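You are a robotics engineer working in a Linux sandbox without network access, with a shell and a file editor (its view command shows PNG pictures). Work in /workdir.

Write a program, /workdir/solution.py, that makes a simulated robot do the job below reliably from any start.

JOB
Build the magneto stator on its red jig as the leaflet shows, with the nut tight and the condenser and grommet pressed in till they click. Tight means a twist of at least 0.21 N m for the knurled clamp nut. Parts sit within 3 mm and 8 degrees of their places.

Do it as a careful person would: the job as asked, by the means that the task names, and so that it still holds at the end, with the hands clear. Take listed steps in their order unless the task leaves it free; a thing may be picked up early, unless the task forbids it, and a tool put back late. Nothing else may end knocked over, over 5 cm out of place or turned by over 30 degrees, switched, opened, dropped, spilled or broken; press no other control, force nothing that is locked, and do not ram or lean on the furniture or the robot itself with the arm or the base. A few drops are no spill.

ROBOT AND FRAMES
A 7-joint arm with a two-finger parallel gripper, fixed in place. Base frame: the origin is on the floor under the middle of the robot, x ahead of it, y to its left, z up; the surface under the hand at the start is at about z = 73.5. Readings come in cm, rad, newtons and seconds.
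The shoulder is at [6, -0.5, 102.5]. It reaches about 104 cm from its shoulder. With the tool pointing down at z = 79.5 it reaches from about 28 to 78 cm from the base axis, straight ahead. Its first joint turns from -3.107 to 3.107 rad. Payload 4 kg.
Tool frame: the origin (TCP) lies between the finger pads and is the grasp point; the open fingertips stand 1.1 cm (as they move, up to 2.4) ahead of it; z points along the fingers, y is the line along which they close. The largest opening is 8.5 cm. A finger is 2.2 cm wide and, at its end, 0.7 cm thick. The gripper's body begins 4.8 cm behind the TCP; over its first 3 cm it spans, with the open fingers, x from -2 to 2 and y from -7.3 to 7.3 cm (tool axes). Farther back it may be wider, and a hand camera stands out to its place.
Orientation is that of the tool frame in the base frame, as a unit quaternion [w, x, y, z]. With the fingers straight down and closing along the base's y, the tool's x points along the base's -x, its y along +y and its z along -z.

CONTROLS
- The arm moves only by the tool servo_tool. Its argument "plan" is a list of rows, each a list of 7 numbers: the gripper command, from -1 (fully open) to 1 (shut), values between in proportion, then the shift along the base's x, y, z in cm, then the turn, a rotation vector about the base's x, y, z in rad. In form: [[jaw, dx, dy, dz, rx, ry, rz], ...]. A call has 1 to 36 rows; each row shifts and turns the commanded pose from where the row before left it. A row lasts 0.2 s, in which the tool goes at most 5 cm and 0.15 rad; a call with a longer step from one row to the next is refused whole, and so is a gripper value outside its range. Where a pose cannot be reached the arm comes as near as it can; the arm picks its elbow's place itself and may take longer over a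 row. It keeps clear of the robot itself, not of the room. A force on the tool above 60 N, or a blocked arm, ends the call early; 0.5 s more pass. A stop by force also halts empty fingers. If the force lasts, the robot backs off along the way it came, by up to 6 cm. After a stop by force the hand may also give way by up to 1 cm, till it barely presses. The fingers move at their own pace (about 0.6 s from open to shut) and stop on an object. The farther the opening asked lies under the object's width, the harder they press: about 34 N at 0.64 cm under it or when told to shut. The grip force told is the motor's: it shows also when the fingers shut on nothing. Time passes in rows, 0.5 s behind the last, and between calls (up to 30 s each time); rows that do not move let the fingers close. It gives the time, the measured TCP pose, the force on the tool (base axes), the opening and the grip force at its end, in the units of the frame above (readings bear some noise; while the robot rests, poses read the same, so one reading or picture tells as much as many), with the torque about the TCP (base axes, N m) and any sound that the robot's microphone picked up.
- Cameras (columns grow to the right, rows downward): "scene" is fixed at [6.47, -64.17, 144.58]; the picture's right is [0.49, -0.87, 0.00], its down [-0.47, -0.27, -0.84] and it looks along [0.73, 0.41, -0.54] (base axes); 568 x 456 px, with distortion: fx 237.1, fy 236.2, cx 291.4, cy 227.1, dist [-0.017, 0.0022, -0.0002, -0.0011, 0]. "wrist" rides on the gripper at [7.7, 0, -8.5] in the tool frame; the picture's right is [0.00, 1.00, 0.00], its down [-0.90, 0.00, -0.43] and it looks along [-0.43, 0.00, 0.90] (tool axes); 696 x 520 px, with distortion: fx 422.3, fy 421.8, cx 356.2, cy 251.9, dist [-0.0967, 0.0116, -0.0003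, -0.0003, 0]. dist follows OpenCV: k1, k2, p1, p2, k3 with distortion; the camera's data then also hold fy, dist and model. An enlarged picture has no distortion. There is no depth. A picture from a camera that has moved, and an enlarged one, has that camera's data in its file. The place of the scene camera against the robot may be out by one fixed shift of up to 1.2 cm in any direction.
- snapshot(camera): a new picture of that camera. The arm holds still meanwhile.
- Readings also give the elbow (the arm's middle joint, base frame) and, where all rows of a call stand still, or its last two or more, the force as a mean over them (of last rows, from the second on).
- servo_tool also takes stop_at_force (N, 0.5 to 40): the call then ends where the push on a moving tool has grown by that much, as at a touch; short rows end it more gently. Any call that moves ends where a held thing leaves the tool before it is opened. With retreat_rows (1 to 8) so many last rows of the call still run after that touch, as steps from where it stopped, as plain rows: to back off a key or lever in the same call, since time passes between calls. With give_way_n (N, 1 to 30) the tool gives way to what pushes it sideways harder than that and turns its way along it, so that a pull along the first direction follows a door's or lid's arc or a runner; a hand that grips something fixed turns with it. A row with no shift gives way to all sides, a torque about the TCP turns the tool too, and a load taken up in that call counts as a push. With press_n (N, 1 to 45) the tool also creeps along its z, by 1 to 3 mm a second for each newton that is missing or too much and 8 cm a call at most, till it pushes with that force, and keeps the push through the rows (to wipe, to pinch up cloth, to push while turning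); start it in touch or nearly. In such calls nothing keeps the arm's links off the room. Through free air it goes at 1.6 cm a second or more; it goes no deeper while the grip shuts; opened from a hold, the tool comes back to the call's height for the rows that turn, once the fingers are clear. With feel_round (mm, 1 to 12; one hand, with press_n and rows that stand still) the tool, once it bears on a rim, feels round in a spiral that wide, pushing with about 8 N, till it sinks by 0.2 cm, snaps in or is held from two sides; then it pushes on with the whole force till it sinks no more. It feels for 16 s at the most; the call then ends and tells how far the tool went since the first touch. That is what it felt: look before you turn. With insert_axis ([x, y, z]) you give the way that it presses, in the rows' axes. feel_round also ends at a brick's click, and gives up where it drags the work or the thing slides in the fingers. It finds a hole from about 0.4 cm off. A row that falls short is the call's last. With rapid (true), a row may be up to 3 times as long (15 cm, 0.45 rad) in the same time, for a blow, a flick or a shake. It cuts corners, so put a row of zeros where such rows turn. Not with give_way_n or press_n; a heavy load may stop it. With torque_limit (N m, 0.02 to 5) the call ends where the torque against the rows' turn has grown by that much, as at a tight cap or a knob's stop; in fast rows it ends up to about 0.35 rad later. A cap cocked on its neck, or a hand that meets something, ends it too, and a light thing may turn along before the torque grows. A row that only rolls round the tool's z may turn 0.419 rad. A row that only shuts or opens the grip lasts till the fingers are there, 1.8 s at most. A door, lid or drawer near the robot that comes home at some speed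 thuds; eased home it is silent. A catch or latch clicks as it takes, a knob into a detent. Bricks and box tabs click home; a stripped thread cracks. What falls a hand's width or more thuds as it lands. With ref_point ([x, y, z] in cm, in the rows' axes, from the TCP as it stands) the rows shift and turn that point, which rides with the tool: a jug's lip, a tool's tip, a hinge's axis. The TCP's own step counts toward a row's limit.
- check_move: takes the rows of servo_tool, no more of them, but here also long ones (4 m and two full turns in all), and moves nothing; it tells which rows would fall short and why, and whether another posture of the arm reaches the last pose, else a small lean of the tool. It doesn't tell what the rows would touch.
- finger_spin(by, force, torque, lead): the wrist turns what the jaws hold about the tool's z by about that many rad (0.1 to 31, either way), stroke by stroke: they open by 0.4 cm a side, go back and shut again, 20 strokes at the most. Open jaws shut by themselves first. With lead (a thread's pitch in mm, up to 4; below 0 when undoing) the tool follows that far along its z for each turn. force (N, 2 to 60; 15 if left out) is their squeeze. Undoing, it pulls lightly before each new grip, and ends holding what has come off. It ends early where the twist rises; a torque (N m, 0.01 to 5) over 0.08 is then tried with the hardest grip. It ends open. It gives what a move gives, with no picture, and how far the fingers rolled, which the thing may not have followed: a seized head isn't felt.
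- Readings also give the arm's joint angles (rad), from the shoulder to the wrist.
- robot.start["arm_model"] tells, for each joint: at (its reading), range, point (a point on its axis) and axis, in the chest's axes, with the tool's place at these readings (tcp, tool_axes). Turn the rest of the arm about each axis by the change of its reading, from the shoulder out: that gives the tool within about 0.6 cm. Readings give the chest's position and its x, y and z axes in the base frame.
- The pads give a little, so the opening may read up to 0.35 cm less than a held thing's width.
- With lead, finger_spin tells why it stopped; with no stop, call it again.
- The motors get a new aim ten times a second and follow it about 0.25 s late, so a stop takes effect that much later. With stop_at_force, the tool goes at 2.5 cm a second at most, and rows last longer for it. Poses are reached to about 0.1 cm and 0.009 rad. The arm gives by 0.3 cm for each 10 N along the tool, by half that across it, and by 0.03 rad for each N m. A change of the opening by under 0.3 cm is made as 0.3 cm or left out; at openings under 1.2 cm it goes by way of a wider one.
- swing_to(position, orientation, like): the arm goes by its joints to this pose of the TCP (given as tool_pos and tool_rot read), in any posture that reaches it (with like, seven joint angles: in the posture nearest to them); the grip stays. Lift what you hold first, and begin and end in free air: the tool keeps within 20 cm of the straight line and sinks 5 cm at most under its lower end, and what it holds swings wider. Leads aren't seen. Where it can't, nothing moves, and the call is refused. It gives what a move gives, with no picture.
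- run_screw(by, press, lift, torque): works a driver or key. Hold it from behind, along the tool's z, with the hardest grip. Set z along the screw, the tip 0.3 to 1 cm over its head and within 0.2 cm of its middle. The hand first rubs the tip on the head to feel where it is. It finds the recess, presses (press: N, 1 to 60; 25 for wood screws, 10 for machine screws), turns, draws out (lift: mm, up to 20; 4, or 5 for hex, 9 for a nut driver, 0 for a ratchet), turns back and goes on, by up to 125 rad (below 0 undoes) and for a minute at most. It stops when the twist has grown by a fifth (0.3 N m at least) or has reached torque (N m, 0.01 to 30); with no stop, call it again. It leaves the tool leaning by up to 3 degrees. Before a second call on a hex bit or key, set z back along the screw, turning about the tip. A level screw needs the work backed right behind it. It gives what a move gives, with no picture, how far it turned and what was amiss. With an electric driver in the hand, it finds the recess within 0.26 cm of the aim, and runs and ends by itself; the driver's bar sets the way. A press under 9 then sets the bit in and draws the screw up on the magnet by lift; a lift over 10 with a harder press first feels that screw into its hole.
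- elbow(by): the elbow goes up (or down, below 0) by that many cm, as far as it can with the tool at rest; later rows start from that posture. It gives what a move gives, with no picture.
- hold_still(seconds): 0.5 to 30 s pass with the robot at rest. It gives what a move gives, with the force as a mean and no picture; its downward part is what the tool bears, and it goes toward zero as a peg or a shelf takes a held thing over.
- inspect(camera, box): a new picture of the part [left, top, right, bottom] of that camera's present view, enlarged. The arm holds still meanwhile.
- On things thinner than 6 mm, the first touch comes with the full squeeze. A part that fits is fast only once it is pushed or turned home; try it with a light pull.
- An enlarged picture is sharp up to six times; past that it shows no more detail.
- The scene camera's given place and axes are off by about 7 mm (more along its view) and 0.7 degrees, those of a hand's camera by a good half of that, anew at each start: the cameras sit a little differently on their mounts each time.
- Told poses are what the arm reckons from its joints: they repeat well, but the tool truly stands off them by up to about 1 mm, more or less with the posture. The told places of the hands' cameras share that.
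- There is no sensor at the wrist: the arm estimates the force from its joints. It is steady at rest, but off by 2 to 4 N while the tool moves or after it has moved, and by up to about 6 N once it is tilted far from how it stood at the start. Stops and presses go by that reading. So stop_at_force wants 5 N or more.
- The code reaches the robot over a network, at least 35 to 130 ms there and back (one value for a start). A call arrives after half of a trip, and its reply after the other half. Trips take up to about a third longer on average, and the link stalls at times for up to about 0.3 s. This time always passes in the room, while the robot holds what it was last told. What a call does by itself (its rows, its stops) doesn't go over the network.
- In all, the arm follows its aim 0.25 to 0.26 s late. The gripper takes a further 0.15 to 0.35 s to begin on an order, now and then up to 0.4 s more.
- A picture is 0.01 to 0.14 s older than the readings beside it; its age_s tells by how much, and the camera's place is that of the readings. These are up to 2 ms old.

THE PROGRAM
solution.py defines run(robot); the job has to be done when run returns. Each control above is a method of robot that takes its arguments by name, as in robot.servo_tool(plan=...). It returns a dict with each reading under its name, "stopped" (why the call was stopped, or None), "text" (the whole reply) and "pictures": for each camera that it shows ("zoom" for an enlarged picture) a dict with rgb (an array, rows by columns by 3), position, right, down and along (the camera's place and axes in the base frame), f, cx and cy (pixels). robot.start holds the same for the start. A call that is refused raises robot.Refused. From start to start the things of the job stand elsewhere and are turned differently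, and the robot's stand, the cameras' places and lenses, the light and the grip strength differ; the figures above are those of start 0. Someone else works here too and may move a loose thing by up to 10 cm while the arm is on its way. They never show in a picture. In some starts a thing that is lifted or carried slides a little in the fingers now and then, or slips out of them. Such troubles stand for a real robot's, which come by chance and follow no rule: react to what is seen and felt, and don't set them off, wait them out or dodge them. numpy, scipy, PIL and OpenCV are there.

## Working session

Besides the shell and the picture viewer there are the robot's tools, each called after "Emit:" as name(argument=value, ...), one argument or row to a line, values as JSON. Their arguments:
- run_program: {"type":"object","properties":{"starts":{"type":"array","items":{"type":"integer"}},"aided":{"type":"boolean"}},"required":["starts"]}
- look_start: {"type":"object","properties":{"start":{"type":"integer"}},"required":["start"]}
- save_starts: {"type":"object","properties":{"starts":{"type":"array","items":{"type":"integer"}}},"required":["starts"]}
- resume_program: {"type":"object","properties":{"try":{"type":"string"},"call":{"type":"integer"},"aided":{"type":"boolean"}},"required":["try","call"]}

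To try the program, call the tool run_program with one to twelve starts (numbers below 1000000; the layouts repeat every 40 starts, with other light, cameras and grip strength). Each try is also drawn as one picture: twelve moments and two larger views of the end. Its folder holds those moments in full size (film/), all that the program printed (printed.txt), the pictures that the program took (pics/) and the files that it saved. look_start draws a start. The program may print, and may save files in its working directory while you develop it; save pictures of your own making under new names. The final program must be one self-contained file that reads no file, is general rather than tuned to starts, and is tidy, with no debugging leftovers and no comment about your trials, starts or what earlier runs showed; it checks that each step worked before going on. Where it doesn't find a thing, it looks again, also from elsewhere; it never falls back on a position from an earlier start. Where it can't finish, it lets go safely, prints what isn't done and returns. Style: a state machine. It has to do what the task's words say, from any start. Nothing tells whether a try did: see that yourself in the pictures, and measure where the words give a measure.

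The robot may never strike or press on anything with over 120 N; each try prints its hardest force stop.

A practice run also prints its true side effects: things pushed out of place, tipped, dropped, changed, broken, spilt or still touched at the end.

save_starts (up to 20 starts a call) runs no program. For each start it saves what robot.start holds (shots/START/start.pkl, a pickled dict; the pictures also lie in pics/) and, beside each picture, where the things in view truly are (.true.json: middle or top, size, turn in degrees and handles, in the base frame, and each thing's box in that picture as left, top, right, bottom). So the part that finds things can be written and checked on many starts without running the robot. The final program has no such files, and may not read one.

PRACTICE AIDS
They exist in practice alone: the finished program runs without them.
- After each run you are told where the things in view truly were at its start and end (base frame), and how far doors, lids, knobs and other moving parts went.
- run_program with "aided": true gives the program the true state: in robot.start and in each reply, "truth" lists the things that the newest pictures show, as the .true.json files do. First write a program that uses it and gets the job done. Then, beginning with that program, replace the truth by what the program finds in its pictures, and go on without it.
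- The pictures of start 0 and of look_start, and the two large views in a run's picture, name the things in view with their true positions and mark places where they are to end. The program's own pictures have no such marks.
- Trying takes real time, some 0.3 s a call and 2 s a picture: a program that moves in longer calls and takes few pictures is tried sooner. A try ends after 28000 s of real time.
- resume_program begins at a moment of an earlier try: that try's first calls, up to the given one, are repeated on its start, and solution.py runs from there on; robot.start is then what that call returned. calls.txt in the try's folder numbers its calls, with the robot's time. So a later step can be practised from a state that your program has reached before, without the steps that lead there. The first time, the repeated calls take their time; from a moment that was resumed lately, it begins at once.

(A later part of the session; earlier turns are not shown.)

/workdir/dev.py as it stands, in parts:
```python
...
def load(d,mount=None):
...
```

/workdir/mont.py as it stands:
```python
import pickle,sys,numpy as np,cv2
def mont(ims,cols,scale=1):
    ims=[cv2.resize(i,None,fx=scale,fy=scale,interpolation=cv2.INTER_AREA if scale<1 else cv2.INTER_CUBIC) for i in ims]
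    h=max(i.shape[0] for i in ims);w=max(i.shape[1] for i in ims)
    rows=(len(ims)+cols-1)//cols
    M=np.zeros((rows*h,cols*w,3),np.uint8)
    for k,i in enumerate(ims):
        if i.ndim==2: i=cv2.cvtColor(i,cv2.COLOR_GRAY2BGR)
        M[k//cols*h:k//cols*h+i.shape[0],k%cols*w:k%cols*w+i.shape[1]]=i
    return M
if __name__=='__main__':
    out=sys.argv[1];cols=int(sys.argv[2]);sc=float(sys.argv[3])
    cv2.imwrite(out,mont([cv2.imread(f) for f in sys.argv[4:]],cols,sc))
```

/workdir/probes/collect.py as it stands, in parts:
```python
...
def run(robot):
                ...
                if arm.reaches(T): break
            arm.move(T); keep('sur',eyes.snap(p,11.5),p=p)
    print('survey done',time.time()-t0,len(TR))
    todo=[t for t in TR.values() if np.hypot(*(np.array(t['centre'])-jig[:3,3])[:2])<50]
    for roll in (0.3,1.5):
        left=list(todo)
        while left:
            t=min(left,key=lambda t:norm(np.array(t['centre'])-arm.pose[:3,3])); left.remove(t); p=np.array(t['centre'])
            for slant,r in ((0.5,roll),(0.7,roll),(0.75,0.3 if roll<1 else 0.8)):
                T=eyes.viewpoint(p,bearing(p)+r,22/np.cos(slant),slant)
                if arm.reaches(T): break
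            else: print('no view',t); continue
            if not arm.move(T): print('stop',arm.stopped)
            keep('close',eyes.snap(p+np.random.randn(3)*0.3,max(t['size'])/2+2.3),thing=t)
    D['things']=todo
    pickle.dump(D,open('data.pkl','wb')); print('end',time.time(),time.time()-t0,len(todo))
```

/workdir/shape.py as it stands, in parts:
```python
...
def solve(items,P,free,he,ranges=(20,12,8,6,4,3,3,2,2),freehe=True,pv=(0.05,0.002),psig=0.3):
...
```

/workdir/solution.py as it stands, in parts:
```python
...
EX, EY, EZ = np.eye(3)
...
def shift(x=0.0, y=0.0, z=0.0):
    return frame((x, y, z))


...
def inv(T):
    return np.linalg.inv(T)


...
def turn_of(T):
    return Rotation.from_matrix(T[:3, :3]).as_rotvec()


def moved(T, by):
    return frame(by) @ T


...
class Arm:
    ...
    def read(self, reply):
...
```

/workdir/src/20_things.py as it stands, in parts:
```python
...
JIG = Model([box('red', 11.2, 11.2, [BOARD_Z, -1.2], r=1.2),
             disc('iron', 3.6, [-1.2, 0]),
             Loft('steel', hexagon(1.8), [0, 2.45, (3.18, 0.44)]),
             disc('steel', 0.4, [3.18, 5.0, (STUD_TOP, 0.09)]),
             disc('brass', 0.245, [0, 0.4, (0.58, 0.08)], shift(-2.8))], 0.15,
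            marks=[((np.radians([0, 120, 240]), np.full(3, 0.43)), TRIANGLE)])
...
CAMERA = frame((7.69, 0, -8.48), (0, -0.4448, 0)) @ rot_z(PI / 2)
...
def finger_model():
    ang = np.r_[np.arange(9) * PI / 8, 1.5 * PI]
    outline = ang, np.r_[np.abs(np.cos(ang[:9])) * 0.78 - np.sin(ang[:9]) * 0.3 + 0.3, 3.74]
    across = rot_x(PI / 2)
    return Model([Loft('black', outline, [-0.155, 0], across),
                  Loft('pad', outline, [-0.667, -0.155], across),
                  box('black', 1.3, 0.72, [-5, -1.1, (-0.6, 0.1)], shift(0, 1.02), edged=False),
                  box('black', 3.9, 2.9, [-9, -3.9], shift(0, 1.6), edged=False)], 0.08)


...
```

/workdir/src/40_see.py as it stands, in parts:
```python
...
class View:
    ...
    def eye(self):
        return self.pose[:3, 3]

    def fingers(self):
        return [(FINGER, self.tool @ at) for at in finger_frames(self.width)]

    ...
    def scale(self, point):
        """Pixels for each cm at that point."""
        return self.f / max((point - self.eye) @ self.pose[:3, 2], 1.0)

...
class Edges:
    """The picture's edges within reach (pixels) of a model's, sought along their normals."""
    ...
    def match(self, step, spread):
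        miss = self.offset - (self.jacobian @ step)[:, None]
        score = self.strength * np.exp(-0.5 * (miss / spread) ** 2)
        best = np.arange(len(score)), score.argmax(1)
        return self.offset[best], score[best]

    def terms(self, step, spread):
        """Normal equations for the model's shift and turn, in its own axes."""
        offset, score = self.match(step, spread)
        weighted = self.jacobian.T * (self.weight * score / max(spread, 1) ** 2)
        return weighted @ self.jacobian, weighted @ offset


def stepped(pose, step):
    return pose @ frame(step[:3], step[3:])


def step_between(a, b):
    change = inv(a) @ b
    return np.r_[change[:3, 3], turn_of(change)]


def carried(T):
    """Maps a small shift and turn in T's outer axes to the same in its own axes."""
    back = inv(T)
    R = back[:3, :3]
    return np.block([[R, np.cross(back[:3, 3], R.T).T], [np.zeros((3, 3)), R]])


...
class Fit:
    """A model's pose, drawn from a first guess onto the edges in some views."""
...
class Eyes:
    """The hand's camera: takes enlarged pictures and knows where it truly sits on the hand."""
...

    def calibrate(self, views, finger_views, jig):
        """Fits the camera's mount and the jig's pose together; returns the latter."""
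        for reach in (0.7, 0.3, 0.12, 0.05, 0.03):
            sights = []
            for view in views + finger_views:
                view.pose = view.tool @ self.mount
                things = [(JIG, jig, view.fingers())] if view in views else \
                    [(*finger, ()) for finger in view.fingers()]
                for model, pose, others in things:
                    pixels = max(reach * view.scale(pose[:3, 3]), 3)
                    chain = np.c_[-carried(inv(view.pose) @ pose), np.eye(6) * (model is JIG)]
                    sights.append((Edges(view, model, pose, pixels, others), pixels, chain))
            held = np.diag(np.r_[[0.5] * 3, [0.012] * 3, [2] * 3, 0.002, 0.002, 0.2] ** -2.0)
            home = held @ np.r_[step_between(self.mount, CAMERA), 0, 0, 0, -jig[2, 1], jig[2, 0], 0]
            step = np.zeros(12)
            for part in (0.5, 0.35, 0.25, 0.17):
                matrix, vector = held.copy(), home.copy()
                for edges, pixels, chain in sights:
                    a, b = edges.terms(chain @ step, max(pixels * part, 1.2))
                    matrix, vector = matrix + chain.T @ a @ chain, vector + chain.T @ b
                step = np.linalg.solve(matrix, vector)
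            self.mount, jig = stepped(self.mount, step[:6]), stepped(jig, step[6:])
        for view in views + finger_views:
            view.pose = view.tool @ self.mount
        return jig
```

View /workdir/v/a.png

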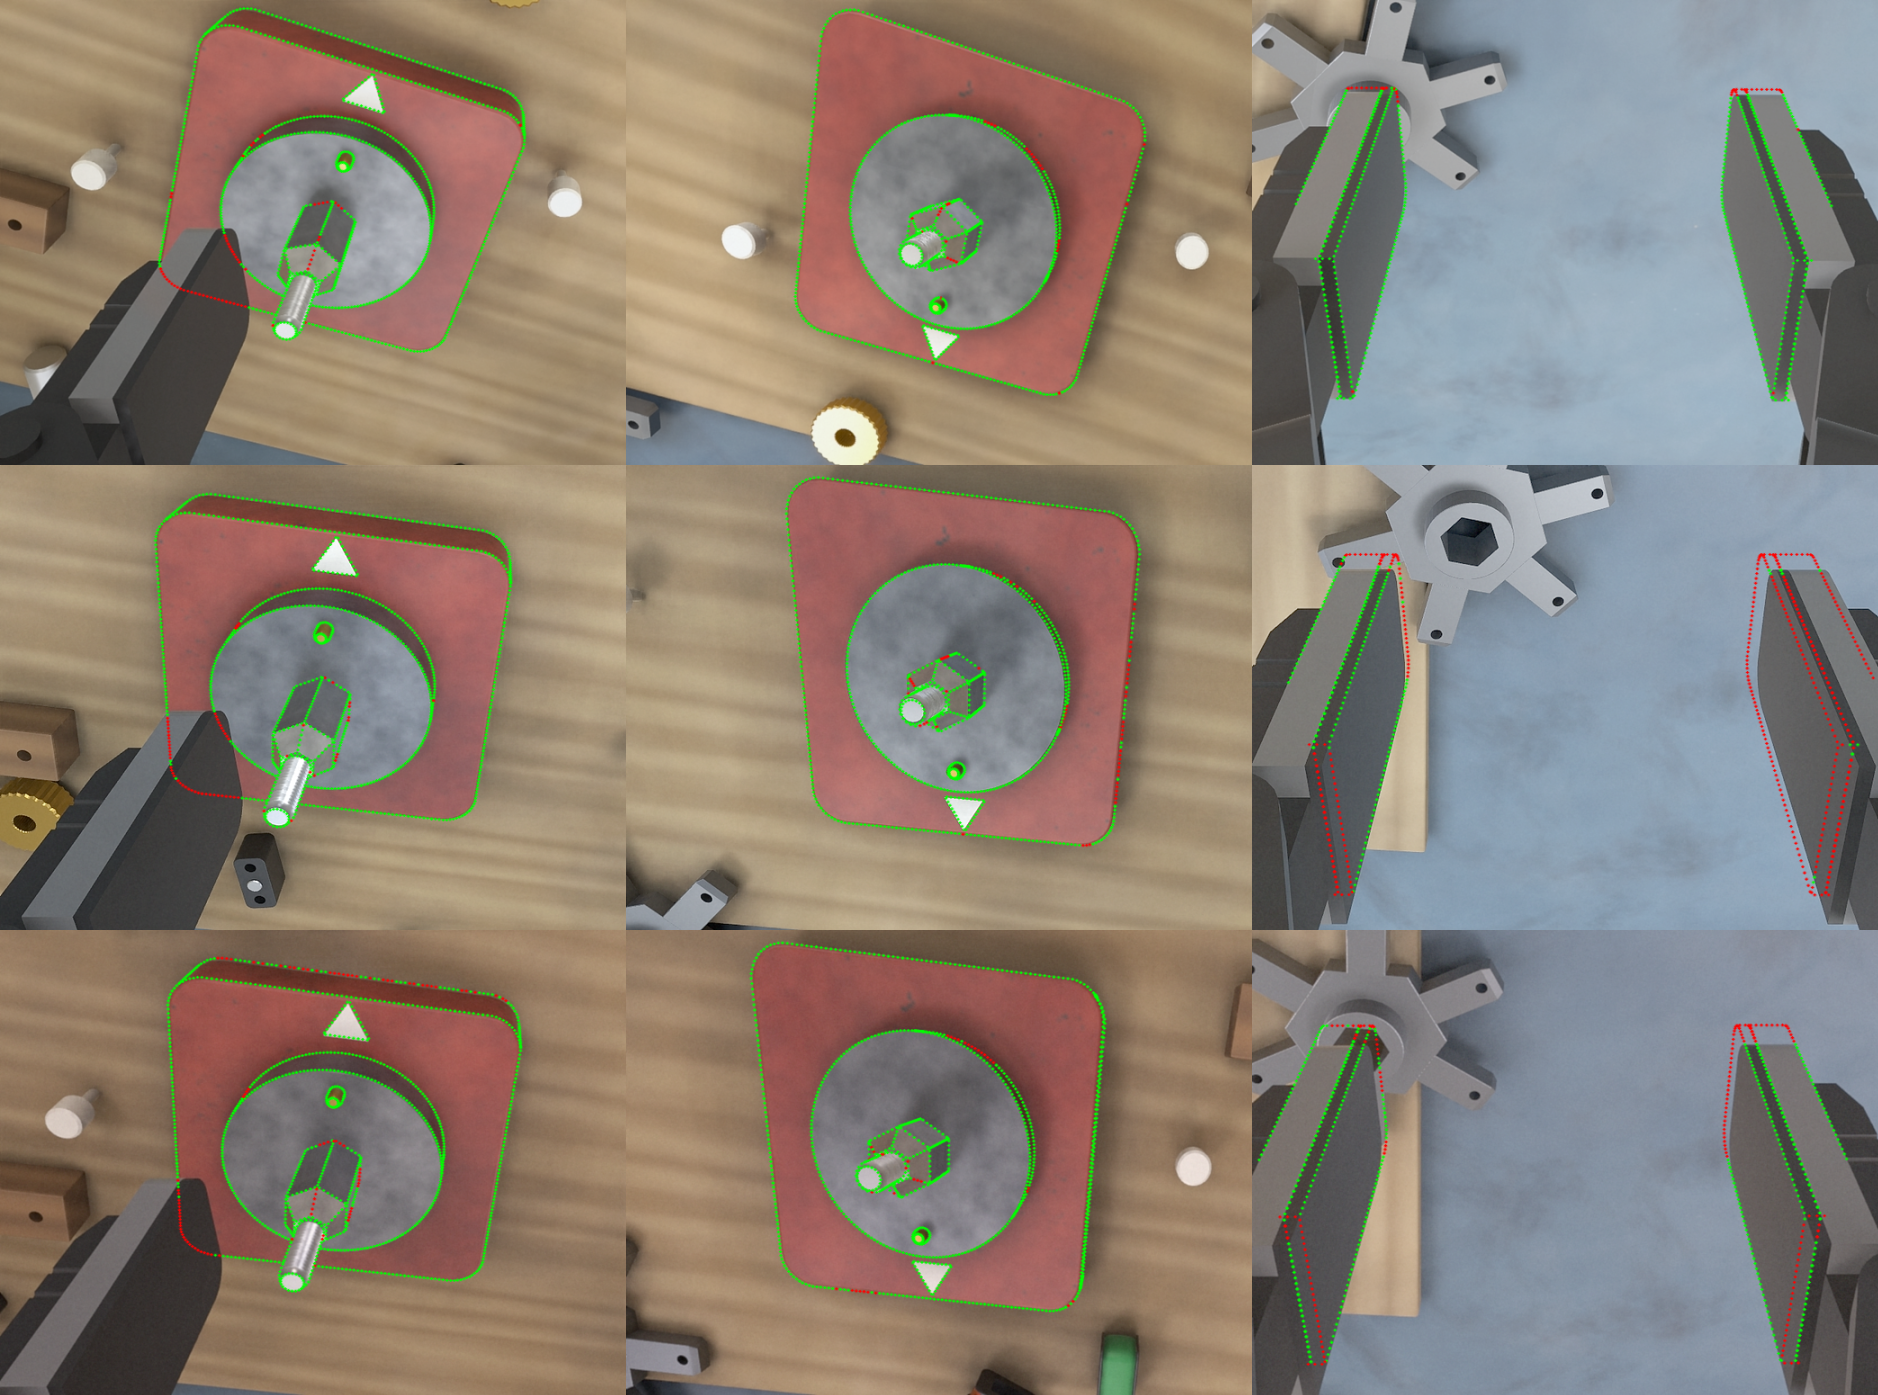

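```bash
cd /workdir && python3 - <<'E'
import re
s=open('src/40_see.py').read()
i=s.index("    def calibrate(self")
s=s[:i]+'''    def calibrate(self, views, finger_views, jig):
        """Finds the camera's mount and the jig's pose; returns the latter."""
        jig = self.adjust(views, [], jig, (1.2, 0.6, 0.3, 0.12, 0.05))

        def finger_score(rise):
            self.remount(shift(z=-rise) @ mount, finger_views)
            edges = [Edges(v, *finger, 6, ()) for v in finger_views for finger in v.fingers()]
            return sum(e.weight @ e.match(np.zeros(6), 3)[1] for e in edges)

        mount = self.mount
        rise = max(np.arange(-1.2, 1.2, 0.04), key=finger_score)
        self.mount = shift(z=-rise) @ mount
        return self.adjust(views, finger_views, moved(jig, EZ * rise), (0.08, 0.05, 0.03))

    def remount(self, mount, views):
        self.mount = mount
        for view in views:
            view.pose = view.tool @ mount

    def adjust(self, views, finger_views, jig, reaches):
        """Draws the mount and the jig's pose together onto the edges of the jig and the fingers."""
        held = np.diag(np.r_[[0.5] * 3, [0.012] * 3, [2] * 3, 0.002, 0.002, 0.2] ** -2.0)
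        self.remount(self.mount, views + finger_views)
        for reach in reaches:
            sights = []
            things = [(v, JIG, jig, v.fingers()) for v in views]
            things += [(v, *finger, ()) for v in finger_views for finger in v.fingers()]
            for view, model, pose, others in things:
                pixels = max(reach * view.scale(pose[:3, 3]), 3)
                chain = np.c_[-carried(inv(view.pose) @ pose), np.eye(6) * (model is JIG)]
                sights.append((Edges(view, model, pose, pixels, others), pixels, chain))
            home = held @ np.r_[step_between(self.mount, CAMERA), 0, 0, 0, -jig[2, 1], jig[2, 0], 0]
            step = np.zeros(12)
            for part in (0.5, 0.35, 0.25, 0.17):
                matrix, vector = held, home
                for edges, pixels, chain in sights:
                    a, b = edges.terms(chain @ step, max(pixels * part, 1.2))
                    matrix, vector = matrix + chain.T @ a @ chain, vector + chain.T @ b
                step = np.linalg.solve(matrix, vector)
            self.remount(stepped(self.mount, step[:6]), views + finger_views)
            jig = stepped(jig, step[6:])
        return jig
'''
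open('src/40_see.py','w').write(s)
s=open('src/20_things.py').read()
s=s.replace("* 0.78 - np.sin(ang[:9]) * 0.3 + 0.3, 3.74]","* 0.68 - np.sin(ang[:9]) * 0.4 + 0.4, 3.74]")
open('src/20_things.py','w').write(s)
s=open('probes/collect.py').read()
s=s.replace("(0.75,0.3 if roll<1 else 0.8))","(0.75,0.3 if roll<1 else 0.8),(0.85,0.2 if roll<1 else 0.6))")
open('probes/collect.py','w').write(s)
E
cat > t2.py <<'E'
from dev import *
import time
for d in sys.argv[1:]:
    D=load(d,CAMERA); e=Eyes.__new__(Eyes); e.mount=CAMERA; t=time.time()
    jig=e.calibrate(D['cal'],D['fing'],moved(D['jig'],(0.3,0.2,77.5-D['jig'][2,3])))
    f=Fit(D['cal'],JIG,jig,0.05)
    print(d[-8:],jig[:3,3],turn_of(jig),step_between(CAMERA,e.mount),round(f.support,2),round(time.time()-t,1))
    R=pickle.load(open(d+'/data.pkl','rb')); R['mount']=e.mount; R['jig']=jig; pickle.dump(R,open(d+'/data.pkl','wb'))
E
python3 t2.py runs/009_start*; cat src/*.py probes/collect.py > solution.py
```

```text
9_start1 [57.941  7.038 77.499] [-0.     0.002 -0.002] [ 0.003  0.185 -0.142  0.005 -0.    -0.004] 0.97 0.7
_start33 [ 45.964 -43.089  77.564] [-0.001  0.001 -0.784] [ 0.088 -0.067  0.964 -0.002  0.004  0.001] 0.96 0.6
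9_start5 [58.009 -3.029 76.846] [ 0.001  0.001 -0.002] [-0.245 -0.095  1.83   0.009  0.001  0.001] 0.92 0.5
```

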